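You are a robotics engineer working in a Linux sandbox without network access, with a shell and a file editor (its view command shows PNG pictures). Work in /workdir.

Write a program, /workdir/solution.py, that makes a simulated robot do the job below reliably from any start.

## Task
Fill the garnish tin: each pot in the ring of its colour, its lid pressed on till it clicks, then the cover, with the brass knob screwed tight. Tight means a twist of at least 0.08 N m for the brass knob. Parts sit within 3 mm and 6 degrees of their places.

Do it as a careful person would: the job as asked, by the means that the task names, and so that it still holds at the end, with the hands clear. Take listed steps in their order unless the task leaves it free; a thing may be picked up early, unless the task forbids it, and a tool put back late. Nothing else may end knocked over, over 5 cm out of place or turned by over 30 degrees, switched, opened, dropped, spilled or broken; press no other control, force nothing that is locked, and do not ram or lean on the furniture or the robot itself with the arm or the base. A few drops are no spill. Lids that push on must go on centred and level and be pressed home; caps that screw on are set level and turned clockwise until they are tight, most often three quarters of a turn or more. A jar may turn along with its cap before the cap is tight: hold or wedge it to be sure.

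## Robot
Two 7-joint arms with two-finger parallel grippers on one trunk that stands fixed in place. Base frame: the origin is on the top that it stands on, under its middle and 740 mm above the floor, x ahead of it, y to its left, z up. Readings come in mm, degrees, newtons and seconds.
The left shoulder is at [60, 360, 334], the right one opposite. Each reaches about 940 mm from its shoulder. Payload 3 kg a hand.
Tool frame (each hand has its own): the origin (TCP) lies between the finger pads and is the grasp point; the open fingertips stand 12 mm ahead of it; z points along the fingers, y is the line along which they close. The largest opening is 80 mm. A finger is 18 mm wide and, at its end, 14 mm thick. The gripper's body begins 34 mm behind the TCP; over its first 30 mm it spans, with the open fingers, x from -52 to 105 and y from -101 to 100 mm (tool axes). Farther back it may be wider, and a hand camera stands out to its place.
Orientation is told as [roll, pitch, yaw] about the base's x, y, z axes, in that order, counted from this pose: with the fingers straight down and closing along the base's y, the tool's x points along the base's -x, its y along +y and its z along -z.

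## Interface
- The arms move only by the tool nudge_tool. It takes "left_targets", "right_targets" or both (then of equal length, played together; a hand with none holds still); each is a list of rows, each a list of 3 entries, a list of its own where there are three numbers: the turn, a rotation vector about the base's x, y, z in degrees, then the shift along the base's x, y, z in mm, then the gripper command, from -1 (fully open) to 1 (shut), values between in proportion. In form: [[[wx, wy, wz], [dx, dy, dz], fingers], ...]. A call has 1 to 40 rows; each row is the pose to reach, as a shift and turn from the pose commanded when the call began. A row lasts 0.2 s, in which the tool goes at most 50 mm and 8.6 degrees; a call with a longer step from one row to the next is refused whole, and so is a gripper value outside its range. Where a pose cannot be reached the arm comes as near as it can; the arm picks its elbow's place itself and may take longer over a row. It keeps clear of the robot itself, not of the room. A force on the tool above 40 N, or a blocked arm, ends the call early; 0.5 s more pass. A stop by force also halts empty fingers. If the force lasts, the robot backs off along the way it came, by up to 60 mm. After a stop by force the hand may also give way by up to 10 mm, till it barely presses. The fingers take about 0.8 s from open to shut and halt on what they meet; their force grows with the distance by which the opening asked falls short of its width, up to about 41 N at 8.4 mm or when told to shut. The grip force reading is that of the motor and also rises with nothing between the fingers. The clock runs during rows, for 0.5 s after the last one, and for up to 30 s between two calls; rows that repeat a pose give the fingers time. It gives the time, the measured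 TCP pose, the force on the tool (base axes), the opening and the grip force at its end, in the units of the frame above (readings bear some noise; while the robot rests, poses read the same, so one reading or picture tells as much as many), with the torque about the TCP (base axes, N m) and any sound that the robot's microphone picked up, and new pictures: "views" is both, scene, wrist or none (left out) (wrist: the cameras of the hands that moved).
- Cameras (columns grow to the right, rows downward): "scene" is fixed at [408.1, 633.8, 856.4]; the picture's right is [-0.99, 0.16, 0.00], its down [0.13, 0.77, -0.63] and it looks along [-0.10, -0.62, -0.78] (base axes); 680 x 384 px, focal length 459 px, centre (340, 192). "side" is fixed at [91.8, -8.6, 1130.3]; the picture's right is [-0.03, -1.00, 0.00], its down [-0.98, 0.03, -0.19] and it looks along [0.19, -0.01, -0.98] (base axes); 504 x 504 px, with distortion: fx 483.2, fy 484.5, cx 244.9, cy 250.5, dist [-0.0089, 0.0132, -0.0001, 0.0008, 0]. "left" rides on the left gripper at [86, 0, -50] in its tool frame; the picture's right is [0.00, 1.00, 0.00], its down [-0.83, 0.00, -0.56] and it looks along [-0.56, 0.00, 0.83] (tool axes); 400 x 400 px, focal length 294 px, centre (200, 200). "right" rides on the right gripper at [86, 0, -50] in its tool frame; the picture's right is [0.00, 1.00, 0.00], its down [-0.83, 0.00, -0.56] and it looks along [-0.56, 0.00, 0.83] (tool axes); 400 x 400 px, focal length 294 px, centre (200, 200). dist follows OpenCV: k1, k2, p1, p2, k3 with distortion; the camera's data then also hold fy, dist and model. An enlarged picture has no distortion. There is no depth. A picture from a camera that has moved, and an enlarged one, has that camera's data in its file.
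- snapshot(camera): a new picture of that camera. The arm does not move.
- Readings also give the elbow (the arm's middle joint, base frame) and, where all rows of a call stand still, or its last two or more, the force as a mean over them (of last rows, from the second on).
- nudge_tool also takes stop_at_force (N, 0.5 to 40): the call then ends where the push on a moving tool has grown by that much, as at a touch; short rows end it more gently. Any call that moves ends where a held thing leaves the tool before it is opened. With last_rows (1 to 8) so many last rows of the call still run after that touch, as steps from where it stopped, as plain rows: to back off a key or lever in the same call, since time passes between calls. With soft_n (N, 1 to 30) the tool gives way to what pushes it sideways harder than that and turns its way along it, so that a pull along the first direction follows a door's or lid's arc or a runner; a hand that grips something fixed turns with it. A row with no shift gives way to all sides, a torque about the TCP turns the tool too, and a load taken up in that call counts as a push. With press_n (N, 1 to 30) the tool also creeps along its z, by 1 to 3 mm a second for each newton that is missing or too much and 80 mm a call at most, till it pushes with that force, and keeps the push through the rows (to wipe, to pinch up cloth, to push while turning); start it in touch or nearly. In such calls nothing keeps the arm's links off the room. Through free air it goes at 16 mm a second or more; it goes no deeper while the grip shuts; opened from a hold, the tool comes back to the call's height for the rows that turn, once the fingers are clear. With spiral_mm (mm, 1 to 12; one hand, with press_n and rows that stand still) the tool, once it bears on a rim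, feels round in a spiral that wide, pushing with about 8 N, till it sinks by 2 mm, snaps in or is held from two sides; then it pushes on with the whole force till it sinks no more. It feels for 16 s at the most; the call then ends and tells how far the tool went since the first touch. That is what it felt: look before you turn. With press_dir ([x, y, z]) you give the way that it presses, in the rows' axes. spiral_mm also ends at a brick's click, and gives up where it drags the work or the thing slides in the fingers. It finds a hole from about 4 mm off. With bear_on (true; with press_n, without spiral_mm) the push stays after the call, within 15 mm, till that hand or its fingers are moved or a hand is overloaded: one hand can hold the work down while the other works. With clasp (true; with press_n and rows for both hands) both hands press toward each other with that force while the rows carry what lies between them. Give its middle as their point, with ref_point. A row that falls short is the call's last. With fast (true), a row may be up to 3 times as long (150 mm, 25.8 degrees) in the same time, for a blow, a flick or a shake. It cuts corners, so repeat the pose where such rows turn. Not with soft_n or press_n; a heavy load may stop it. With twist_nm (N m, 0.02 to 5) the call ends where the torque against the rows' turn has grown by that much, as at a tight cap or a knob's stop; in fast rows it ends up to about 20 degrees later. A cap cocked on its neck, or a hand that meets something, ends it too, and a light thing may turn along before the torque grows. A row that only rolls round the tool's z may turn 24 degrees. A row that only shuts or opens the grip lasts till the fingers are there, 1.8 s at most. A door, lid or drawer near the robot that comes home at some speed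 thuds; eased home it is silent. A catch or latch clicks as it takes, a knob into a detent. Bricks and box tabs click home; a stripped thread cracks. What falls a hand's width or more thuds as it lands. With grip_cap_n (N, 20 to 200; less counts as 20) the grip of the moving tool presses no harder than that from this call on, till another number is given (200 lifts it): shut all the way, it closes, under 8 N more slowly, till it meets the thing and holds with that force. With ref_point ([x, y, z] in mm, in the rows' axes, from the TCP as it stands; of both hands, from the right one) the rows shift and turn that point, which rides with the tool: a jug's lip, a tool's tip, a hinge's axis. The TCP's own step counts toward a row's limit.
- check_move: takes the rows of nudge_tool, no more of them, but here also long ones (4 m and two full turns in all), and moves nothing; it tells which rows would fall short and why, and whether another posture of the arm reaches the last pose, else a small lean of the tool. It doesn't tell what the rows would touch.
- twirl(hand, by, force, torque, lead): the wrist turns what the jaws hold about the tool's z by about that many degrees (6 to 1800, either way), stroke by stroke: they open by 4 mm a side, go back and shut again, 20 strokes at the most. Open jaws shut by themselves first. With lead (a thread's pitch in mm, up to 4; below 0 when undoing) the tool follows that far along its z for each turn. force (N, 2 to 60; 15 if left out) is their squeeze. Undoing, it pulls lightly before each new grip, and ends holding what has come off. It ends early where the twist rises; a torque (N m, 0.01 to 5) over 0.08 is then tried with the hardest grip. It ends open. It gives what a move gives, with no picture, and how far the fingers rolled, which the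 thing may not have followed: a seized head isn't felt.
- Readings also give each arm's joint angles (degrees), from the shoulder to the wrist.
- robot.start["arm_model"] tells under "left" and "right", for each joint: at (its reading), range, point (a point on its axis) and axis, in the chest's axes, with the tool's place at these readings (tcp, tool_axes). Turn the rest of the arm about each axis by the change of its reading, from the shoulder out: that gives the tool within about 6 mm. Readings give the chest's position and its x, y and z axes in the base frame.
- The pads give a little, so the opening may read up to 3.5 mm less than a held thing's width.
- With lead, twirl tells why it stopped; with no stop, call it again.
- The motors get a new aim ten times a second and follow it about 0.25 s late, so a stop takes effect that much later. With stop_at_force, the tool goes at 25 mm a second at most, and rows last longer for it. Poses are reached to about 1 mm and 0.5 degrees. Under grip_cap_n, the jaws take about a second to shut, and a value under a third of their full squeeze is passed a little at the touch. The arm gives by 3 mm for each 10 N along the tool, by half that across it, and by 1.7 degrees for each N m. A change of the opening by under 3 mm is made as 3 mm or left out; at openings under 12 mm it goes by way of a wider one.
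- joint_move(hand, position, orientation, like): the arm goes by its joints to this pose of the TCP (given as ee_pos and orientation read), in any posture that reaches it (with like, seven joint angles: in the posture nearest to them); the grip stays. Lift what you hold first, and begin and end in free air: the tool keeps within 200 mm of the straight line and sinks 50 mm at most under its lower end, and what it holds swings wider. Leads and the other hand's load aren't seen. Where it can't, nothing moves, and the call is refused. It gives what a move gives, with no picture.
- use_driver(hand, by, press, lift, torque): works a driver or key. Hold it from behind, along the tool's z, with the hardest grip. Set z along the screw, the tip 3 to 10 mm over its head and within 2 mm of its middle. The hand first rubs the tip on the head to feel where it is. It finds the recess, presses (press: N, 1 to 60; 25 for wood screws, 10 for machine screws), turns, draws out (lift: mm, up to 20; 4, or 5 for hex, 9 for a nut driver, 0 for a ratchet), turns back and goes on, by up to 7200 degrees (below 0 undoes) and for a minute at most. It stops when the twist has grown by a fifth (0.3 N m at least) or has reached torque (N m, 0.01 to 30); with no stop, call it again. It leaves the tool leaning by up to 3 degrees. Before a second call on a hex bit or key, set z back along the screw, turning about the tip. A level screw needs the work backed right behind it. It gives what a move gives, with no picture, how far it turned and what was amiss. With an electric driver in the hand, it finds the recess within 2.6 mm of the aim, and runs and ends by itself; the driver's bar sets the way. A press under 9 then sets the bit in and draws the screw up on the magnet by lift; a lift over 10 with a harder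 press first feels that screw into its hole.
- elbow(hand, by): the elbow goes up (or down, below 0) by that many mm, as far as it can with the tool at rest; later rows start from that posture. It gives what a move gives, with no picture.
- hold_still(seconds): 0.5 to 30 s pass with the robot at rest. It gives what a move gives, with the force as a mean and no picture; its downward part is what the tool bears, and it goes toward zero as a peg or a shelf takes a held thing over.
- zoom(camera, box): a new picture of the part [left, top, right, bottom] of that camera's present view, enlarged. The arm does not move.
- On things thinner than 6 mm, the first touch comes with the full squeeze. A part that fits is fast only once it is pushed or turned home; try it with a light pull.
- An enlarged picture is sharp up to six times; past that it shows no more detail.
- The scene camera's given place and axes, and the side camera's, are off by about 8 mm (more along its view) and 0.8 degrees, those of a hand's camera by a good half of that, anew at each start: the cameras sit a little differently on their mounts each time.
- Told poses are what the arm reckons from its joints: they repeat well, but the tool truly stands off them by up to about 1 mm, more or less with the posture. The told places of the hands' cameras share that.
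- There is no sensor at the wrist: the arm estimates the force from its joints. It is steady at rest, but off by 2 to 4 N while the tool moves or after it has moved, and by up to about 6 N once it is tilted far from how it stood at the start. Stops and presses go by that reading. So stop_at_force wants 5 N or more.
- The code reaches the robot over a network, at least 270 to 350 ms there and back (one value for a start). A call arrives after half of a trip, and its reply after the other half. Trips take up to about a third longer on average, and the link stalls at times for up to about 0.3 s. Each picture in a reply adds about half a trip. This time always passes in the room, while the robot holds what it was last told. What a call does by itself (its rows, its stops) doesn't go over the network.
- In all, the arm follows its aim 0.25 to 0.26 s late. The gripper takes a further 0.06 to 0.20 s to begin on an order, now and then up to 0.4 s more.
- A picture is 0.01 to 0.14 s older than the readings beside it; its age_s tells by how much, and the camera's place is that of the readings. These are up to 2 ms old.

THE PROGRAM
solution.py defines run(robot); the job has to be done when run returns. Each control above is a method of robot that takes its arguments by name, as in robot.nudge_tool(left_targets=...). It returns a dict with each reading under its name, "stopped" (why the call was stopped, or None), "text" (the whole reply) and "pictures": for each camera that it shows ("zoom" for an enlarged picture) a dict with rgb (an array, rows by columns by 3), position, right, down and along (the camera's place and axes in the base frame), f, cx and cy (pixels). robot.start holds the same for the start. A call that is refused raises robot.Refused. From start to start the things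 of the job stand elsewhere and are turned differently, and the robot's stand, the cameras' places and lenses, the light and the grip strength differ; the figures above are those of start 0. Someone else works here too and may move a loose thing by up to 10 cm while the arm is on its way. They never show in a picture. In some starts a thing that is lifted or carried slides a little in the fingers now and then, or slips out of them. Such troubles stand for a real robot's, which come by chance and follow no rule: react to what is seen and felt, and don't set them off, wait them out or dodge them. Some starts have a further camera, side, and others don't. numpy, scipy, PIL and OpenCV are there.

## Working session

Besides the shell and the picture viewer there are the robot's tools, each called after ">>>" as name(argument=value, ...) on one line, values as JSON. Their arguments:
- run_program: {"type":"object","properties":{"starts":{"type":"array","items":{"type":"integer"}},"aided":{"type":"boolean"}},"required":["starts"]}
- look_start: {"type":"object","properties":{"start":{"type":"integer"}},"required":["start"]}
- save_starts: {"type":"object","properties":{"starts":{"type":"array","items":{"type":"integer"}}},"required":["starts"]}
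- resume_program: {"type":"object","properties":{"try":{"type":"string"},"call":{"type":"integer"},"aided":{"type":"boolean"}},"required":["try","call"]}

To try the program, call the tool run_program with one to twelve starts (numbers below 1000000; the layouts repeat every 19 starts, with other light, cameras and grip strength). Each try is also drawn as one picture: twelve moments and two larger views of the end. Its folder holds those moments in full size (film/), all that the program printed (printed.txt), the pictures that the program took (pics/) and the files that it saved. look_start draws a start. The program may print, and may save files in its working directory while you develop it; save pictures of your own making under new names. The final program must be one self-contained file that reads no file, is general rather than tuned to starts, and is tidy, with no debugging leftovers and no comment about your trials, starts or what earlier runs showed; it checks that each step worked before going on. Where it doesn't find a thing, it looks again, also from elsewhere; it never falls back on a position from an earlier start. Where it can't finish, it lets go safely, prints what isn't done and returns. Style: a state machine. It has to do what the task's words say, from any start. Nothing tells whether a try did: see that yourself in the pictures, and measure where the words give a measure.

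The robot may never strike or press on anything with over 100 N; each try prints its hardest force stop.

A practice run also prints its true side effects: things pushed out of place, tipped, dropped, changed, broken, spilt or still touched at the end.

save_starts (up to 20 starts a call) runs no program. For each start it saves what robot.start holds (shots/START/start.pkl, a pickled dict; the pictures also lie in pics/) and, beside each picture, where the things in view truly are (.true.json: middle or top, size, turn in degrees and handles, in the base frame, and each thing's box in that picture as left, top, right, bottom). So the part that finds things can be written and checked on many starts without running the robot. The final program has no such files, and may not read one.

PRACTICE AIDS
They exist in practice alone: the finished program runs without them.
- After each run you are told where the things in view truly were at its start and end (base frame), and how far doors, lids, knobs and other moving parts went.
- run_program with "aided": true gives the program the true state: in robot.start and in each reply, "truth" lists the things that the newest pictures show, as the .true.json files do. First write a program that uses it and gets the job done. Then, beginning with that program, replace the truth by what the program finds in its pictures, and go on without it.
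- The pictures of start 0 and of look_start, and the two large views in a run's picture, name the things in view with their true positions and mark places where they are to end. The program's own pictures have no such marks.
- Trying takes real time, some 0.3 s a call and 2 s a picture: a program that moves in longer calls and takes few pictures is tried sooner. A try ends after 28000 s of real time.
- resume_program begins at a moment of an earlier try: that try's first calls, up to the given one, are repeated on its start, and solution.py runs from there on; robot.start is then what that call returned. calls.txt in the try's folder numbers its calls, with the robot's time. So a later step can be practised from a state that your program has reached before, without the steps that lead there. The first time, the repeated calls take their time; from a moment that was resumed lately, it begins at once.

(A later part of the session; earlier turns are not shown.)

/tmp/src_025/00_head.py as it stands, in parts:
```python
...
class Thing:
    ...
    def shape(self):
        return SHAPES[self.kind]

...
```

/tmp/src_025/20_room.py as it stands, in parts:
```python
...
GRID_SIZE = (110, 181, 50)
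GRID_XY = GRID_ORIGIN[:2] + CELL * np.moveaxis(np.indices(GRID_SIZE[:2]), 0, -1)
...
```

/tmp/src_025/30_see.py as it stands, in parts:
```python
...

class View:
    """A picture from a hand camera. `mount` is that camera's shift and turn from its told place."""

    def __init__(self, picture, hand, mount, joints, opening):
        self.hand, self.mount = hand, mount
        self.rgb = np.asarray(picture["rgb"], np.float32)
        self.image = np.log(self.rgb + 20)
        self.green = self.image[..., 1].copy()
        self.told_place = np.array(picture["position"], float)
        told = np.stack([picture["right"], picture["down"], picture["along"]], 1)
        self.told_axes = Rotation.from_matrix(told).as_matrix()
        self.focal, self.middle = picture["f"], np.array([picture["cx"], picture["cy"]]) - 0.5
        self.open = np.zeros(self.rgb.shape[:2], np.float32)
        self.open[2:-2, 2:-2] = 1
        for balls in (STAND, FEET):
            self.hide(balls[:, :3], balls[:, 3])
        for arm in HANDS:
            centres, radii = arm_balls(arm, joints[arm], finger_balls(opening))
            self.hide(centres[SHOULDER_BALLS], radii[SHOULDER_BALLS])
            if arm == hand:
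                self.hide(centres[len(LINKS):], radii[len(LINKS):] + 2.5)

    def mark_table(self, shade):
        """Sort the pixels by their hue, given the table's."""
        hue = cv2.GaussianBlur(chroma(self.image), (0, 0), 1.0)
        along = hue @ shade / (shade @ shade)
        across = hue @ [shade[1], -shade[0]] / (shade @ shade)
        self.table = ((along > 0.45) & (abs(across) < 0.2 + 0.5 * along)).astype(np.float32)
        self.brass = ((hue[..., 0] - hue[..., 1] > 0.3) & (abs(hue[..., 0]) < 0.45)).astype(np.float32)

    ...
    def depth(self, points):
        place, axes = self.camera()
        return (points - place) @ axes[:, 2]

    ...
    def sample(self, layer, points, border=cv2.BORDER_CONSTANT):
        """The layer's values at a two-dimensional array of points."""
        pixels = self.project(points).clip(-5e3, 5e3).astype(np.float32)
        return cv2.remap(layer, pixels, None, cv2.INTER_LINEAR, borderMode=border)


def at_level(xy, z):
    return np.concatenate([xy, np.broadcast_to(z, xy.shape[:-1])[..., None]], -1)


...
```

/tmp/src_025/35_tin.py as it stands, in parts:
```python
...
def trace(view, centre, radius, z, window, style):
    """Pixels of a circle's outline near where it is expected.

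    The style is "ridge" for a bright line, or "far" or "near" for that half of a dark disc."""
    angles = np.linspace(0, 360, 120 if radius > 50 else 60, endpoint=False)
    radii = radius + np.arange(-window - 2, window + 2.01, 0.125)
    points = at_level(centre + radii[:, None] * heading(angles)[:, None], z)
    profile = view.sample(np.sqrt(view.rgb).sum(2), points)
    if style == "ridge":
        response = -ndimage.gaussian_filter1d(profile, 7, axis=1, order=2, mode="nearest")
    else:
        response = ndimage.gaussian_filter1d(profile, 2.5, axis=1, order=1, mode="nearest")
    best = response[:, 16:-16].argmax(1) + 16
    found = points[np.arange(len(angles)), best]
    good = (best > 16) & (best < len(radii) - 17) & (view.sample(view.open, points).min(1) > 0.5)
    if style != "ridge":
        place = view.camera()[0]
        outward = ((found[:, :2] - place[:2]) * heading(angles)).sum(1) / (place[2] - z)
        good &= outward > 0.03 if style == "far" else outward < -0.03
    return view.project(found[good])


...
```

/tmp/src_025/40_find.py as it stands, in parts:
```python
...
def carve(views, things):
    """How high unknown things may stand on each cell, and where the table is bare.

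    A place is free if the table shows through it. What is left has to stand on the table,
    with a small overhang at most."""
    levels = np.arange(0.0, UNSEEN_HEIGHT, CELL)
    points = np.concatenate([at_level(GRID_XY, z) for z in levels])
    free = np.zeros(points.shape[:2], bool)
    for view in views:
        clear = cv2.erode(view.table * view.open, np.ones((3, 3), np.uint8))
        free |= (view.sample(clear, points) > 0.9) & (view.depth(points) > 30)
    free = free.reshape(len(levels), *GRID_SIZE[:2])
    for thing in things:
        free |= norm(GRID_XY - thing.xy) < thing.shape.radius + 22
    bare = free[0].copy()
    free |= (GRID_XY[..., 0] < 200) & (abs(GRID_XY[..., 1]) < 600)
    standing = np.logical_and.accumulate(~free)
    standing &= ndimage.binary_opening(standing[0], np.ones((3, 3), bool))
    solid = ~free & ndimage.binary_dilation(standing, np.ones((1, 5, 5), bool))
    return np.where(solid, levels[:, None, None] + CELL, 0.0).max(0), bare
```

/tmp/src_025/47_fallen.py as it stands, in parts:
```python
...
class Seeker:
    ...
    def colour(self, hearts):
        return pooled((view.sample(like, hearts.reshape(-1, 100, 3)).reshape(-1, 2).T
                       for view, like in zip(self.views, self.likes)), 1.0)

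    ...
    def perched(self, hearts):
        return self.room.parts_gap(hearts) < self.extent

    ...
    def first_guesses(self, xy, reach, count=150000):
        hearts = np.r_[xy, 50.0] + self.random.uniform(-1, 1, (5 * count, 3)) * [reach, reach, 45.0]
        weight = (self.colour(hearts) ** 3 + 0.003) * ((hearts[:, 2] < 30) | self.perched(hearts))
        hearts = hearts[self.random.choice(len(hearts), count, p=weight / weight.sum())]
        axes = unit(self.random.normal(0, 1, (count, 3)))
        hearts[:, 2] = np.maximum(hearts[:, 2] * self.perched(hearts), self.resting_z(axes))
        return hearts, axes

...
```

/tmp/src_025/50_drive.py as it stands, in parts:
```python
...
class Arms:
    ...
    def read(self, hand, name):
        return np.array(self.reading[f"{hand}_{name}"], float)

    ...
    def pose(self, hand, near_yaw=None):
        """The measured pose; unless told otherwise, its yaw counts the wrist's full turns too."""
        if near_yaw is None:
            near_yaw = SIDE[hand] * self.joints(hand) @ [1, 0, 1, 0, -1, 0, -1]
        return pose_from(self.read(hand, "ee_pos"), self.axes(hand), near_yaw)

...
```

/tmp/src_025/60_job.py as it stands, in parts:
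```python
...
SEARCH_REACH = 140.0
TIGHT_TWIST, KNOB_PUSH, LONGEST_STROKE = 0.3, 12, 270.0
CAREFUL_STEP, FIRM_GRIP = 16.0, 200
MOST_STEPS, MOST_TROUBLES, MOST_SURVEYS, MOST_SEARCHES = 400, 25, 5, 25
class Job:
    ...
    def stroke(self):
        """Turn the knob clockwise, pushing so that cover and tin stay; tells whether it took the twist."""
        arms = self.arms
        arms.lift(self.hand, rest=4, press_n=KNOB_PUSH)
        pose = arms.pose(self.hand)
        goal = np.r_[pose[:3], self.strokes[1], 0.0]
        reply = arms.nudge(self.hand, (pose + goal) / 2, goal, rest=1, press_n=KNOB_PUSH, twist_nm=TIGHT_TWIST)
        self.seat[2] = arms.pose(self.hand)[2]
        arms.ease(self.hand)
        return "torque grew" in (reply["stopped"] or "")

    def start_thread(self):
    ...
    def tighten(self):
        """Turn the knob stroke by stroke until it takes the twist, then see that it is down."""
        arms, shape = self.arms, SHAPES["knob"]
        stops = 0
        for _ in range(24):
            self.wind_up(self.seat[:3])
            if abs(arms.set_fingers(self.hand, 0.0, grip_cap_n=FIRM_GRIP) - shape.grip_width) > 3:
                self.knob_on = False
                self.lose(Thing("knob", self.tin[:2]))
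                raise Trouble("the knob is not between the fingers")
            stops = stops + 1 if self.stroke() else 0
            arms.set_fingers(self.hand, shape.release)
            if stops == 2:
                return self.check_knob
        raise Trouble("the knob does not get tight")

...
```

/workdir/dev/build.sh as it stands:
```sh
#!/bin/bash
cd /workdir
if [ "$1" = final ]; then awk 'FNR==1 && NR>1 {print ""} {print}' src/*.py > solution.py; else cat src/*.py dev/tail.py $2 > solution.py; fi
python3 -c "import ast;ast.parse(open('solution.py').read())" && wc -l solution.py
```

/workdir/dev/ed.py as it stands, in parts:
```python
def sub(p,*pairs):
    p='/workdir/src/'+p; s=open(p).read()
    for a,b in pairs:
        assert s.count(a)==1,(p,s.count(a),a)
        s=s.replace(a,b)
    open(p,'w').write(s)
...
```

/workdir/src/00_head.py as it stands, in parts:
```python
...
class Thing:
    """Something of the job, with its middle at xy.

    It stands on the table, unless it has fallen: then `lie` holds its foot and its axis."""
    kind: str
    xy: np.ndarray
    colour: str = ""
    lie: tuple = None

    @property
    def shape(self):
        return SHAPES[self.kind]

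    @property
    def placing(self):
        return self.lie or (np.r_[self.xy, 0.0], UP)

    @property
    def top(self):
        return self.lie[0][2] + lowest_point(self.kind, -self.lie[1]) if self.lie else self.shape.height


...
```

View /workdir/runs/025_start69/film.png

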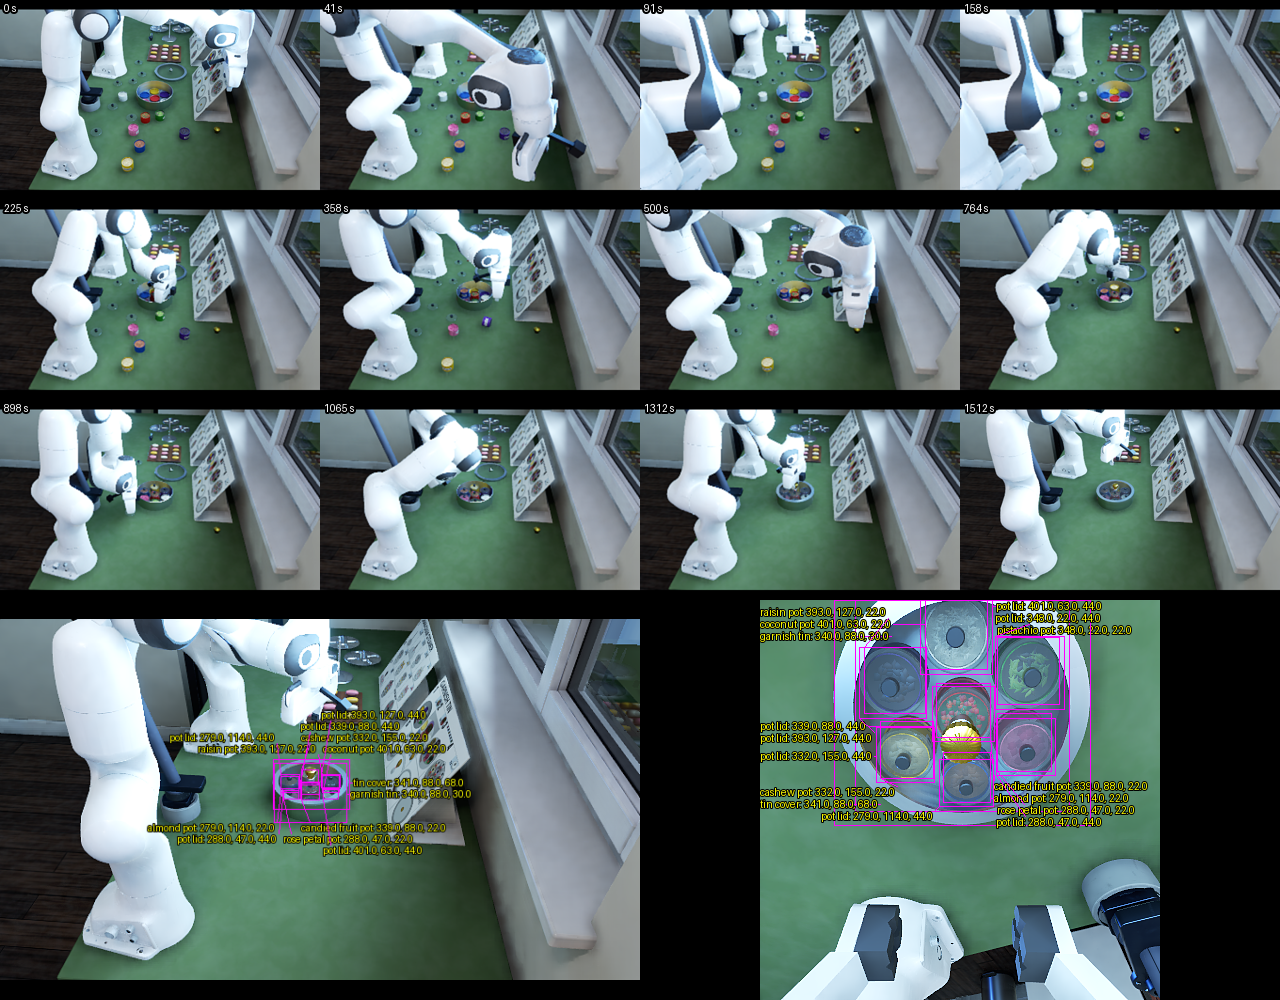

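```bash
cd /workdir; for s in 69 63 66 62 65 70; do echo "== $s"; sed -n '/START_THREAD/,$p' runs/025_start$s/log.txt | grep -E "twist_nm|press_n|spiral" | sed -E "s/ +/ /g; s/\{.*'twist_nm'.*\} t/TW t/; s/\{'press_n': 12\}/P/; s/op [0-9.]+//" | cut -c1-200; done
```

```text
== 69
 584 nudge r P t1304 [340.2 87.8 102. 248.2 0.2] F [-2. -2. 12.] Mz -0.13  q [ 23 24 34 131 -26 32 -172] 
 585 nudge r TW t1312 [340.8 88.5 100.9 -21.3 -0.1] F [ 0. -2. 12.] Mz -0.36  q [ 69 20 -10 132 7 29 74] 
 592 nudge r P t1326 [340.4 87.4 101. 248.1 -0.2] F [-3. -4. 11.] Mz -0.31  q [ 19 25 37 130 -28 33 -170] 
 593 nudge r TW t1337 [341.9 88.1 100. -12.1 0. ] F [-1. -0. 2.] Mz -0.21  q [ 64 20 -6 132 4 29 67] ['stopped in row 37 (right hand): TWIST']
 598 nudge r P t1349 [340.2 88.3 99.7 248.4 -0.1] F [-3. -3. 10.] Mz -0.3  q [ 16 26 40 130 -30 33 -169] 
 599 nudge r TW t1360 [341.4 88.9 98.7 -21.5 0. ] F [-1. -1. 11.] Mz -0.27  q [ 65 20 -6 132 5 28 76] 
 605 nudge r P t1373 [340.2 88.1 98.8 248.2 0.1] F [-2. -4. 11.] Mz -0.3  q [ 13 28 43 130 -34 34 -166] 
 606 nudge r TW t1386 [341.9 88. 97.7 -21.5 -0.3] F [ 2. -2. 12.] Mz -0.22  q [ 62 20 -4 132 2 28 78] 
 612 nudge r P t1400 [340.4 87.7 97.7 248.5 0.2] F [-4. -4. 14.] Mz -0.29  q [ 11 29 45 130 -37 34 -165] 
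 613 nudge r TW t1404 [339.8 88.6 97.7 180.3 0.1] F [-1. -1. 2.] Mz -0.11  q [ 23 24 33 131 -26 31 -104] ['stopped in row 10 (right hand): TWIST']
 618 nudge r P t1413 [339.6 87.8 97.5 248.4 0.1] F [-2. -3. 14.] Mz -0.27  q [ 10 29 46 130 -38 35 -164] 
 619 nudge r TW t1425 [341.1 88.4 96.5 -21.3 -0.4] F [ 1. -5. 14.] Mz -0.18  q [ 60 20 -2 132 1 28 79] 
 625 nudge r P t1438 [339.8 87.8 96.5 248.4 -0.1] F [-1. -3. 11.] Mz -0.14  q [ 8 30 47 129 -39 36 -164] 
 626 nudge r TW t1446 [341.2 88.4 95.8 -21.5 0. ] F [-2. -2. 12.] Mz -0.28  q [ 58 20 0 132 0 28 79] 
 632 nudge r P t1459 [339.8 87.6 95.4 248.5 0. ] F [-2. -3. 12.] Mz -0.27  q [ 8 31 48 129 -40 36 -163] 
 633 nudge r TW t1471 [341.3 88.3 94.5 -21.4 -0.4] F [ 0. -0. 11.] Mz -0.23  q [ 58 20 0 132 0 28 80] 
 639 nudge r P t1484 [340.3 87.6 94.3 248. -0.1] F [-2. -3. 11.] Mz -0.33  q [ 8 31 48 129 -41 36 -162] 
 640 nudge r TW t1491 [340.7 89.2 93.5 124.1 0. ] F [ 0. -0. 2.] Mz 0.06  q [ 30 23 27 131 -21 30 -51] ['stopped in row 18 (right hand): TWIST']
 645 nudge r P t1501 [339.8 88.1 93.5 248.4 0.1] F [-0. -3. 11.] Mz -0.27  q [ 6 32 49 129 -42 36 -161] 
 646 nudge r TW t1505 [340. 89.8 93. 152.8 -0. ] F [-1. 0. 1.] Mz -0.1  q [ 23 25 33 131 -26 30 -76] ['stopped in row 14 (right hand): TWIST']
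== 63
 466 nudge r P t1025 [378.6 60.8 100.6 232.7 0. ] F [-3. -4. 13.] Mz 0.0  q [ 33 21 19 132 -13 30 -170] 
 467 nudge r TW t1034 [379.7 60.2 99.8 -37.7 -0.4] F [ 1. -3. 12.] Mz -0.22  q [ 78 22 -24 131 17 30 79] 
 474 nudge r P t1049 [378.7 60.2 99.7 232.5 0.2] F [-5. -4. 12.] Mz -0.07  q [ 27 22 24 132 -18 30 -167] 
 475 nudge r TW t1058 [380.3 60.4 98.8 -37.9 -0.3] F [ 1. -3. 13.] Mz -0.18  q [ 74 21 -20 131 14 29 81] 
 481 nudge r P t1071 [378.6 60.4 98.4 231.9 0.4] F [-3. -2. 12.] Mz -0.12  q [ 22 23 29 131 -22 30 -164] 
 482 nudge r TW t1081 [380. 59.6 97.9 -37.2 -0.5] F [ 1. -4. 12.] Mz -0.09  q [ 70 21 -16 132 11 29 82] 
 488 nudge r P t1095 [378.7 60. 97.7 232.2 0.3] F [-3. -4. 12.] Mz -0.22  q [ 17 24 34 131 -26 31 -161] 
 489 nudge r TW t1108 [379.5 60.3 97. -37.4 -0.5] F [-1. -3. 13.] Mz -0.1  q [ 66 20 -13 132 8 28 85] 
 495 nudge r P t1121 [378.7 60.4 97. 232.1 -0.2] F [-4. -4. 12.] Mz -0.22  q [ 13 26 38 130 -29 32 -159] 
 496 nudge r TW t1132 [381.4 60.6 96.3 13.5 -0.6] F [-1. -1. 0.] Mz 0.03  q [ 53 20 -1 132 0 28 39] ['stopped in row 30 (right hand): TWIST']
 501 nudge r P t1143 [378.5 59.8 95.3 232.5 0.4] F [-4. -4. 12.] Mz -0.15  q [ 12 26 39 131 -32 32 -157] 
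 502 nudge r TW t1156 [379.9 59.4 94.6 -37.7 -0.4] F [-1. -6. 12.] Mz 0.01  q [ 62 20 -9 132 6 28 87] 
 508 nudge r P t1170 [377.5 59.8 94. 231.9 0.1] F [-3. -4. 11.] Mz -0.15  q [ 10 27 41 130 -33 33 -156] 
 509 nudge r TW t1180 [379.7 60.1 93.4 -37.3 -0.6] F [-1. -5. 14.] Mz -0.07  q [ 61 21 -7 132 4 28 87] 
 515 nudge r P t1194 [377.8 61.3 93. 232.3 0. ] F [-4. -4. 12.] Mz -0.18  q [ 8 28 42 130 -35 34 -155] 
 516 nudge r TW t1200 [378.6 62.3 92.7 108.5 -0. ] F [-0. -0. -0.] Mz -0.02  q [ 31 22 20 131 -16 29 -44] ['stopped in row 18 (right hand): TWIST']
 521 nudge r P t1210 [379. 60.6 92.6 232.3 0. ] F [-2. -2. 10.] Mz -0.09  q [ 7 29 43 130 -37 34 -154] 
 522 nudge r TW t1218 [379.3 61.9 91.6 26.1 -0.3] F [-1. -2. -1.] Mz -0.18  q [ 46 21 7 132 -6 27 31] ['stopped in row 29 (right hand): TWIST']
== 66
 473 nudge r P t1023 [393.2 -24.5 100.9 239.8 0.4] F [-2. -1. 11.] Mz -0.04  q [ 10 16 32 142 -19 25 -181] 
 474 nudge r TW t1034 [393.6 -24.3 99.5 -30.4 -0.3] F [ 3. -2. 11.] Mz -0.04  q [ 55 13 -9 143 4 24 72] 
 481 nudge r P t1048 [393.4 -24.9 99.1 239.8 0.1] F [-0. -2. 9.] Mz 0.01  q [ 7 17 35 142 -22 26 -179] 
 482 nudge r TW t1058 [394.8 -23.9 97.9 -30.4 -0.4] F [ 3. -2. 12.] Mz 0.06  q [ 54 14 -8 142 4 24 73] 
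 488 nudge r P t1071 [392.7 -24.4 97.9 239.4 0.1] F [-3. -5. 13.] Mz -0.1  q [ 5 17 37 142 -24 26 -177] 
 489 nudge r TW t1084 [394.8 -24.8 97. -30.1 -0.1] F [ 2. -5. 12.] Mz 0.04  q [ 52 14 -7 142 4 24 73] 
 495 nudge r P t1096 [393.3 -24.5 96.8 239.5 0.1] F [-2. -5. 11.] Mz 0.1  q [ 3 18 39 142 -26 26 -176] 
 496 nudge r TW t1105 [395.3 -24.5 95.7 -30. -0.5] F [ 5. -3. 14.] Mz -0.09  q [ 52 14 -6 142 3 24 73] 
 502 nudge r P t1118 [392.9 -24.4 96. 239.4 0.2] F [-3. -4. 11.] Mz -0.01  q [ 1 19 40 142 -28 26 -175] 
 503 nudge r TW t1126 [394.4 -23.7 95.1 -30.3 -0.4] F [ 3. -4. 10.] Mz 0.04  q [ 51 14 -5 142 2 24 74] 
 509 nudge r P t1139 [393.2 -24.2 94.8 239.6 0.2] F [-1. -2. 11.] Mz 0.07  q [ -1 20 42 141 -29 27 -174] 
 510 nudge r TW t1148 [395.1 -24.5 94. -30.2 -0.2] F [ 4. -3. 9.] Mz -0.02  q [ 50 14 -4 142 2 23 74] 
 516 nudge r P t1160 [394. -24.2 91.3 239.6 0.1] F [-1. -3. 13.] Mz -0.21  q [ -1 20 42 141 -32 27 -172] 
 517 nudge r TW t1162 [393.6 -24. 91.2 224.1 0.2] F [ 0. 0. -2.] Mz -0.02  q [ 2 20 40 141 -29 26 -158] ['stopped in row 3 (right hand): TWIST']
 522 nudge r P t1171 [392. -24.8 91.4 239.8 -0.2] F [-2. -4. 11.] Mz -0.04  q [ -1 20 42 141 -32 27 -171] 
 523 nudge r TW t1180 [393.9 -25. 90.2 -30.1 0. ] F [ 3. -7. 14.] Mz 0.03  q [ 49 15 -4 142 2 23 74] 
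 529 nudge r P t1193 [393.7 -25. 89.7 239.4 0.1] F [-1. -4. 11.] Mz -0.05  q [ -2 21 43 141 -33 27 -171] 
 530 nudge r TW t1203 [394.6 -23.9 88.8 -15.9 -0.3] F [ 3. -0. -2.] Mz 0.12  q [ 47 15 -2 142 0 22 61] ['stopped in row 35 (right hand): TWIST']
 535 nudge r P t1214 [393.4 -25.1 88.9 239.8 0.2] F [-1. -6. 12.] Mz -0.1  q [ -3 22 43 141 -34 27 -171] 
 536 nudge r TW t1216 [393.1 -24.1 88. 236.9 0.4] F [ 3. 0. -2.] Mz 0.02  q [ -2 21 42 141 -34 26 -168] ['stopped in row 2 (right hand): TWIST']
== 62
 489 nudge r P t1065 [ 410. -112. 101.4 212.6 0.2] F [-2. -5. 12.] Mz -0.06  q [ 21 8 13 151 -5 21 -174] 
 490 nudge r TW t1076 [ 410.5 -111.7 99.9 -57. -0.3] F [ 1. -4. 11.] Mz -0.01  q [ 55 8 -18 151 7 21 88] 
 497 nudge r P t1091 [ 410.1 -112.3 99.7 212.2 0.3] F [-3. -6. 13.] Mz -0.03  q [ 19 8 15 151 -6 21 -173] 
 498 nudge r TW t1101 [ 411.4 -112.6 98.8 -57. -0.4] F [ 2. -4. 13.] Mz -0.11  q [ 54 9 -18 151 6 21 88] 
 504 nudge r P t1114 [ 410.1 -112. 98.6 212.6 0.5] F [-2. -2. 12.] Mz -0.01  q [ 16 9 18 151 -7 20 -172] 
 505 nudge r TW t1123 [ 411.2 -112. 98. -57.2 -0.6] F [ 1. -4. 12.] Mz -0.03  q [ 53 9 -17 151 6 21 89] 
 511 nudge r P t1137 [ 409.5 -111.9 97.6 212.2 0.2] F [-4. -3. 11.] Mz -0.02  q [ 14 9 20 151 -9 21 -170] 
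 512 nudge r TW t1146 [ 411. -111.7 96.5 -57.1 -0.3] F [ 3. -4. 10.] Mz -0.22  q [ 52 9 -16 150 6 21 88] 
 518 nudge r P t1159 [ 410.2 -112.1 96.3 212.8 0.2] F [-1. -3. 11.] Mz 0.01  q [ 12 9 22 151 -10 21 -170] 
 519 nudge r TW t1168 [ 411.8 -112.2 95.7 -57.4 -0.2] F [ 2. -5. 12.] Mz -0.04  q [ 51 9 -14 150 6 21 88] 
 525 nudge r P t1181 [ 409.7 -112.1 95.9 212.7 -0.2] F [-4. -4. 12.] Mz -0.02  q [ 10 10 24 151 -10 21 -170] 
 526 nudge r TW t1190 [ 411. -113.1 95.1 -57.2 -0.2] F [ 2. -4. 8.] Mz -0.16  q [ 50 9 -13 151 6 20 88] 
 532 nudge r P t1204 [ 409.6 -112.3 96. 212.4 0.1] F [-6. -3. 12.] Mz -0.15  q [ 7 10 26 151 -12 21 -169] 
 533 nudge r TW t1216 [ 411.2 -112.3 94.9 -57.1 -0.4] F [-0. -3. 12.] Mz -0.09  q [ 48 9 -12 151 4 20 90] 
 539 nudge r P t1229 [ 410.2 -112.5 95.2 212.3 0.3] F [-5. -6. 12.] Mz -0.13  q [ 6 10 27 151 -14 20 -167] 
 540 nudge r TW t1242 [ 411.7 -112.7 94.4 -34.7 -0.4] F [ 0. -2. -1.] Mz 0.16  q [ 44 9 -8 151 3 20 68] ['stopped in row 34 (right hand): TWIST']
 545 nudge r P t1254 [ 409.6 -112.6 95. 212.8 0.3] F [-4. -4. 12.] Mz -0.08  q [ 7 10 26 151 -12 20 -168] 
 546 nudge r TW t1257 [ 411.1 -111.3 94.1 175.6 0.4] F [ 0. -2. -0.] Mz -0.1  q [ 13 10 20 151 -10 20 -133] ['stopped in row 6 (right hand): TWIST']
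== 65
 484 nudge r P t1052 [393.9 60.3 100.7 240.6 0. ] F [-2. -2. 10.] Mz 0.33  q [ 8 28 42 128 -33 35 -166] 
 485 nudge r TW t1061 [395. 60.1 99.8 -29.6 -0.4] F [-1. -1. 12.] Mz 0.33  q [ 57 21 -5 130 3 30 79] 
 492 nudge r P t1075 [393.4 60.3 99.8 240.1 0.2] F [-2. -0. 13.] Mz 0.17  q [ 7 29 43 128 -35 35 -164] 
 493 nudge r TW t1084 [395. 60.5 99. -30. -0.2] F [ 1. -2. 11.] Mz 0.17  q [ 56 21 -5 130 3 29 79] 
 499 nudge r P t1097 [393.1 60.6 98.4 240.1 0.2] F [-3. -3. 11.] Mz 0.04  q [ 5 30 44 128 -37 35 -163] 
 500 nudge r TW t1108 [395.4 60.7 97.8 -29.9 -0.2] F [ 3. -2. 12.] Mz 0.21  q [ 55 21 -4 130 2 29 80] 
 506 nudge r P t1121 [394. 60.1 97.7 240.1 0. ] F [-3. -5. 12.] Mz 0.02  q [ 4 30 45 128 -37 36 -163] 
 507 nudge r TW t1132 [395.6 60.5 96.9 -29.8 -0.3] F [ 2. -2. 12.] Mz 0.03  q [ 55 21 -3 130 2 29 80] 
 513 nudge r P t1145 [393.6 60.3 96. 239.9 -0.1] F [-4. -4. 14.] Mz 0.03  q [ 4 31 46 128 -39 36 -162] 
 514 nudge r TW t1156 [395.6 60.4 95.2 -29.5 -0.1] F [ 3. -2. 11.] Mz 0.07  q [ 54 21 -2 130 2 29 80] 
 520 nudge r P t1169 [393. 60.1 94.6 240. -0.3] F [-2. -5. 12.] Mz 0.02  q [ 3 32 46 128 -40 37 -161] 
 521 nudge r TW t1182 [395.6 59.9 93.6 -29.3 0.1] F [ 3. -4. 12.] Mz 0.09  q [ 53 22 -2 130 2 28 80] 
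 527 nudge r P t1195 [393.3 59.7 93. 240.2 0.2] F [-3. -3. 12.] Mz 0.03  q [ 2 32 48 128 -42 37 -160] 
 528 nudge r TW t1206 [395.7 60.1 92.5 -29.8 -0.4] F [ 2. -3. 12.] Mz 0.14  q [ 53 22 -1 130 0 28 81] 
 534 nudge r P t1219 [393.8 60.4 91.8 239.9 0.1] F [-4. -1. 13.] Mz 0.04  q [ 1 34 49 127 -43 37 -160] 
 535 nudge r TW t1230 [395.7 60.7 91.3 -23.5 -0.4] F [ 2. 0. -2.] Mz 0.14  q [ 51 22 1 130 -1 29 76] ['stopped in row 36 (right hand): TWIST']
 540 nudge r P t1241 [393.6 61. 91. 240. 0.2] F [-3. -3. 13.] Mz 0.13  q [ 1 34 48 127 -44 37 -159] 
 541 nudge r TW t1242 [393.8 60.8 91. 236. 0.2] F [-1. -1. -1.] Mz 0.14  q [ 2 33 48 127 -43 37 -155] ['stopped in row 2 (right hand): TWIST']
== 70
 475 nudge r {'press_n': 8, 'spiral_mm': 4} t1057 [363.2 54.1 99.6 247. -0.1] F [-1. -6. 8.] Mz -0.02  q [ 8 25 44 133 -34 33 -169] ['the right tool went since the first touch: [-4.1, -3.3, -4.8]']
 477 nudge r P t1061 [363.1 54.1 99.6 247. -0.1] F [-1. -5. 12.] Mz -0.01  q [ 8 25 44 133 -34 33 -169] 
 478 nudge r TW t1069 [365.1 54. 98.9 -22.9 -0.1] F [ 5. -4. 10.] Mz -0.04  q [ 56 18 -3 134 2 28 75] 
 485 nudge r P t1084 [363.6 54.5 98.8 247. 0.3] F [-4. -4. 10.] Mz -0.07  q [ 6 26 45 133 -36 33 -168] 
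 486 nudge r TW t1093 [364.6 55.3 98.3 -22.9 -0.1] F [-5. 0. 10.] Mz -0.02  q [ 55 18 -2 134 1 28 76] 
 492 nudge r P t1106 [362.9 54.3 98.7 246.8 -0.1] F [-4. -4. 12.] Mz -0.22  q [ 4 27 46 133 -37 34 -167] 
 493 nudge r TW t1120 [365.3 54.1 97.5 -22.8 -0.2] F [-2. -1. 12.] Mz -0.01  q [ 54 18 -1 134 0 27 76] 
 499 nudge r P t1133 [363.3 54.7 97.5 246.7 0.2] F [-7. -4. 13.] Mz -0.06  q [ 4 28 47 133 -38 34 -166] 
 500 nudge r TW t1142 [364.1 54.9 96.7 -22.7 -0.2] F [-3. -0. 14.] Mz -0.04  q [ 54 18 0 134 0 27 77] 
 506 nudge r P t1155 [363.3 54.1 95.7 246.6 -0.1] F [-5. -4. 14.] Mz 0.01  q [ 3 28 48 132 -39 34 -166] 
 507 nudge r TW t1163 [365.1 54.6 95. -22.8 -0.1] F [-1. -2. 12.] Mz -0.02  q [ 53 19 0 134 0 27 77] 
 513 nudge r P t1176 [363.3 54.5 94.8 246.9 0.1] F [-5. -3. 14.] Mz -0.11  q [ 2 29 49 132 -40 34 -165] 
 514 nudge r TW t1187 [365. 54.6 93.8 -22.9 -0.3] F [-3. -3. 13.] Mz -0.06  q [ 53 19 1 135 -1 26 77] 
 520 nudge r P t1201 [363.2 54.3 93.8 246.5 0.2] F [-6. -4. 13.] Mz -0.06  q [ 2 29 49 132 -41 34 -164] 
 521 nudge r TW t1209 [365.2 54.5 92.8 -22.9 -0.4] F [-1. -2. 12.] Mz -0.01  q [ 53 19 1 134 -1 26 78] 
 527 nudge r P t1222 [363.5 53.8 92.3 246.9 0. ] F [-5. -4. 10.] Mz -0.03  q [ 1 30 49 132 -41 34 -165] 
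 528 nudge r TW t1231 [365.2 54.6 91. -23.1 -0.3] F [ 0. -3. 13.] Mz 0.15  q [ 53 19 1 134 -1 26 78] 
 534 nudge r P t1244 [363.4 54.2 91. 246.8 -0. ] F [-3. -1. 12.] Mz -0.1  q [ 1 30 49 132 -42 34 -164] 
 535 nudge r TW t1246 [363.7 55.1 90.9 240.6 0.1] F [-4. 1. -0.] Mz -0.03  q [ 3 30 48 132 -41 34 -158] ['stopped in row 3 (right hand): TWIST']
 540 nudge r P t1255 [362.9 54.3 91.7 247.1 -0.3] F [-5. -4. 14.] Mz -0.05  q [ 2 30 49 132 -42 35 -164] 
 541 nudge r TW t1257 [364. 56.2 91.1 233.2 0.1] F [-2. 0. -1.] Mz 0.08  q [ 4 29 47 132 -40 34 -152] ['stopped in row 3 (right hand): TWIST']
```

```bash
cd /workdir; export OMP_NUM_THREADS=1; python3 - <<'E'
exec(open('dev/ed.py').read())
sub('30_see.py',
('''class View:
''','''LOGARITHM = np.log(np.arange(256, dtype=np.float32) + 20)


class View:
'''),
('''        self.rgb = np.asarray(picture["rgb"], np.float32)
        self.image = np.log(self.rgb + 20)
        self.green = self.image[..., 1].copy()
''','''        self.rgb = np.ascontiguousarray(picture["rgb"], np.uint8)
'''),
('''        self.open = np.zeros(self.rgb.shape[:2], np.float32)
''','''        self.table = self.brass = None
        self.open = np.zeros(self.rgb.shape[:2], np.uint8)
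'''),
('''    def mark_table(self, shade):''','''    @property
    def image(self):
        return cv2.LUT(self.rgb, LOGARITHM)

    @property
    def green(self):
        return LOGARITHM[self.rgb[..., 1]]

    def mark_table(self, shade):'''),
('''((along > 0.45) & (abs(across) < 0.2 + 0.5 * along)).astype(np.float32)''','''(along > 0.45) & (abs(across) < 0.2 + 0.5 * along)'''),
('''((hue[..., 0] - hue[..., 1] > 0.3) & (abs(hue[..., 0]) < 0.45)).astype(np.float32)''','''(hue[..., 0] - hue[..., 1] > 0.3) & (abs(hue[..., 0]) < 0.45)'''),
('''cv2.remap(layer, pixels, None,''','''cv2.remap(np.asarray(layer, np.float32), pixels, None,'''))
sub('35_tin.py',('np.sqrt(view.rgb).sum(2)','np.sqrt(view.rgb, dtype=np.float32).sum(2)'))
sub('40_find.py',
('''    points = np.concatenate([at_level(GRID_XY, z) for z in levels])
    free = np.zeros(points.shape[:2], bool)
    for view in views:
        clear = cv2.erode(view.table * view.open, np.ones((3, 3), np.uint8))
        free |= (view.sample(clear, points) > 0.9) & (view.depth(points) > 30)
    free = free.reshape(len(levels), *GRID_SIZE[:2])
''','''    free = np.zeros((len(levels), *GRID_SIZE[:2]), bool)
    for view in views:
        clear = cv2.erode(view.table * view.open, np.ones((3, 3), np.uint8))
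        for layer, z in zip(free, levels):
            points = at_level(GRID_XY, z)
            layer |= (view.sample(clear, points) > 0.9) & (view.depth(points) > 30)
'''))
sub('47_fallen.py',
('''        weight = (self.colour(hearts) ** 3 + 0.003) * ((hearts[:, 2] < 30) | self.perched(hearts))
''','''        weight = np.concatenate([(self.colour(some) ** 3 + 0.003) * ((some[:, 2] < 30) | self.perched(some))
                                 for some in np.split(hearts, 15)])
'''))
sub('60_job.py',
('''TIGHT_TWIST, KNOB_PUSH, LONGEST_STROKE = 0.3, 12, 270.0
''','''KNOB_PUSH, LONGEST_STROKE, MOST_STROKES = 12, 270.0, 36
# The twist that the arm reads is noisy and may end a stroke on a loose knob. The knob counts
# as tight once this twist has ended so many strokes in a row within so many degrees.
TIGHT_TWIST, TIGHT_STROKES, TIGHT_TURN = 0.3, 4, 27.0
'''),
('''pushing so that cover and tin stay; tells whether it took the twist."""''','''pushing so that cover and tin stay; tells whether it held fast."""'''),
('''        return "torque grew" in (reply["stopped"] or "")
''','''        return "torque grew" in (reply["stopped"] or "") and pose[3] - arms.pose(self.hand)[3] < TIGHT_TURN
'''),
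('''until it takes the twist, then see that it is down."""''','''until it will go no further."""'''),
('''        for _ in range(24):''','''        for _ in range(MOST_STROKES):'''),
('''            if stops == 2:''','''            if stops == TIGHT_STROKES:'''))
E
grep -n "\.open\b\|\.rgb" src/*.py | cut -c1-170; sed -i 's/^J=Job/D=[d for i,d in enumerate(D) if i<40 or d["state"]=="search"][:60]\nJ=Job/' dev/mem.py; python3 dev/mem.py; cat dev/x3.py | head -40
```

```text
src/30_see.py:12:        self.rgb = np.ascontiguousarray(picture["rgb"], np.uint8)
src/30_see.py:18:        self.open = np.zeros(self.rgb.shape[:2], np.uint8)
src/30_see.py:19:        self.open[2:-2, 2:-2] = 1
src/30_see.py:30:        return cv2.LUT(self.rgb, LOGARITHM)
src/30_see.py:34:        return LOGARITHM[self.rgb[..., 1]]
src/30_see.py:50:        return np.dstack([xx - yy, 2 * xy, scale]) * (self.open / scale)[..., None]
src/30_see.py:80:        cv2.fillConvexPoly(self.open, cv2.convexHull(self.project(points).astype(np.int32)), 0)
src/30_see.py:111:        return view.sample(view.open, at_level(self.xy, z)) * steep.astype(np.float32)
src/35_tin.py:21:    profile = view.sample(np.sqrt(view.rgb, dtype=np.float32).sum(2), points)
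src/35_tin.py:28:    good = (best > 16) & (best < len(radii) - 17) & (view.sample(view.open, points).min(1) > 0.5)
src/40_find.py:73:            samples.extend(view.sample(view.image, points)[view.sample(view.open, points) > 0.9])
src/40_find.py:81:                       if view.sample(view.open, floor).min() > 0.9])
src/40_find.py:93:        clear = cv2.erode(view.table * view.open, np.ones((3, 3), np.uint8))
src/47_fallen.py:16:        return np.clip(2 * dip, 0, 1) * view.open
src/47_fallen.py:20:    return np.exp(-0.5 * (norm(hue - nearest) / 0.2) ** 2).astype(np.float32) * view.open
src/47_fallen.py:64:        cv2.polylines(view.open, dashes.astype(np.int32), False, 0, 4)
src/47_fallen.py:72:    pixels = np.moveaxis(np.indices(view.open.shape)[::-1], 0, -1)
src/47_fallen.py:73:    view.open *= room.on_table(view.on_level(pixels, 0.0))
src/47_fallen.py:83:        shown = max(unit(view.camera()[0] - middle) @ axis - 0.35, 0) * view.sample(view.open, disc).mean()
src/47_fallen.py:100:        self.likes = [cv2.GaussianBlur(np.dstack([likeness(view, thing), view.open]), (0, 0), radius / 3)
imports 94 MB peak; 94 now 0.0s
load 182 MB peak; 182 now 0.4s
job 255 MB peak; 255 now 0.5s
18 views 258 MB peak; 258 now 0.6s
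spot 260 MB peak; 260 now 1.5s
map 283 MB peak; 253 now 1.9s
stock 299 MB peak; 253 now 19.4s
tin[335.82  87.79] cover[415.93 372.69] yellowpot[ 267.91 -377.82] bluepot[ 303.53 -276.44] purplepot[ 502.76 -180.88] redpot[307.01 -89.06] greenpot[379.03 -66.13] pinkpot[ 261.16 -179.65] whitepot[161.72  72.27] knob[ 658.7  -137.49] lid[ 99.31 215.75] lid[192.   473.14] lid[118.88  -3.17] lid[234.73 -79.81] lid[188.98 246.01] lid[233.88 328.13] lid[  83.59 -198.83] 109357718.6796925
choose 299 MB peak; 254 now 22.0s
(array([ 399.63, -108.75,   24.92]), array([ 0.97, -0.26,  0.  ]), np.float32(0.3849739))
seek 299 MB peak; 267 now 25.3s
import pickle
def run(robot):
    J=Job(robot); A=J.arms; A.call=lambda c,**k:_call0(A,c,**k); _S['t0']=_tm.time()
    A.rise('right',390.); A.rise('left',390.)
    A.park('right'); print(A.reach('left',make_pose((260,-100),260,270)))
    A.set_fingers('left',64.)
    out=[]
    def ask(pose):
        t=A.call('check_move',**A.rows_to('left',pose[None]))['text']
        ok='fall short' not in t or 'another posture of the arm reaches' in t
        out.append((pose,ok,t)); return ok
    for tilt in (-34,-24,-12,0,12,24,34,44,54,62):
        print(tilt,[y for y in range(0,360,15) if ask(grip_pose('pot',(71,-230),y,tilt))],flush=True)
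    R=np.random.default_rng(1)
    while len(out)<1300 and _tm.time()-_S['t0']<900:
        p=make_pose(SHOULDER['right'][:2]+R.uniform(110,215)*heading(R.uniform(-10,140)),R.choice([24,32,32,60,90]),R.uniform(0,360),R.choice([-34,-24,-12,0,12,24,34,44,54]))
        q=postures('left',p)
        if len(q)<8: continue
        g=A.room.gaps('left',q,PARKED,finger_balls(64.))[:,0].max()
        if -45<g<12: ask(p)
    pickle.dump(out,open('out.pkl','wb')); print(len(out),sum(o[1] for o in out))
```

```bash
cd /workdir; dev/build.sh final; awk 'length>118 {print FILENAME":"FNR": "length}' src/*.py; python3 -m pyflakes solution.py 2>&1 | head; python3 - <<'E'
import ast,re
s=open('/workdir/solution.py').read(); t=ast.parse(s)
names=set()
for n in ast.walk(t):
    if isinstance(n,(ast.FunctionDef,ast.ClassDef)): names.add(n.name)
    if isinstance(n,ast.Name) and isinstance(n.ctx,ast.Store): names.add(n.id)
    if isinstance(n,ast.Attribute) and isinstance(n.ctx,ast.Store): names.add(n.attr)
print([n for n in names if len(re.findall(r'\b'+n+r'\b',s))<2])
E
grep -n -B3 -A3 -- "^# -----" solution.py | grep -v "^--" | cut -c1-60 | head -90
```

```text
2068 solution.py
src/47_fallen.py:119: 120
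src/60_job.py:137: 121
src/60_job.py:192: 136
python3.13: No module named pyflakes
['pose_of']
89-    """The robot would not do what it was asked."""
90-
91-
92:# -------------------------------------------------------
93-
94-DOWN = np.diag([-1.0, 1.0, -1.0])
95-
169-
170-
171-
172:# ------------------------------------------------------
173-
174-SHOULDER = {"right": np.array([60.0, -360.0, 334.0]), "l
175-SIDE = {"right": 1.0, "left": -1.0}
302-
303-
304-
305:# ------------------------------------------------------
306-
307-CELL = 10.0
308-UNSEEN_HEIGHT = 310.0
406-
407-
408-
409:# ------------------------------------------------------
410-
411-LOGARITHM = np.log(np.arange(256, dtype=np.float32) + 20
412-
574-
575-
576-
577:# ------------------------------------------------------
578-
579-RIM = (98.5, 60.0)
580-TOP_CIRCLE = {"ring": (27.0, 8.0), "pot": (23.6, 40.5), 
670-
671-
672-
673:# ------------------------------------------------------
674-
675-TABLE_MIDDLE, TABLE_HALF = np.array([330.0, 0.0]), (440.
676-LEAST_SCORE = {"cover": 0.5, "pot": 0.42, "knob": 0.4, "
776-
777-
778-
779:# ------------------------------------------------------
780-
781-LEAST_MATCH = 0.2
782-# The round edges that each thing shows: radius, height 
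854-
855-
856-
857:# ------------------------------------------------------
858-
859-BRASS = (0.15, -0.75)
860-# How much of a part's score does not depend on its colo
1010-        return heart - self.heart * axis, axis, fit
1011-
1012-
1013:# -----------------------------------------------------
1014-
1015-class Arms:
1016-    """The robot's controls, in poses and postures, wit
1208-
1209-
1210-
1211:# -----------------------------------------------------
1212-
1213-HOVER_Z = 110.0
1214-CARRY_CLEARANCE = 48.0
1502-        return None
1503-
1504-
1505:# -----------------------------------------------------
1506-
1507-# Where the right hand looks over the table from; the l
1508-SURVEY = np.array([
```

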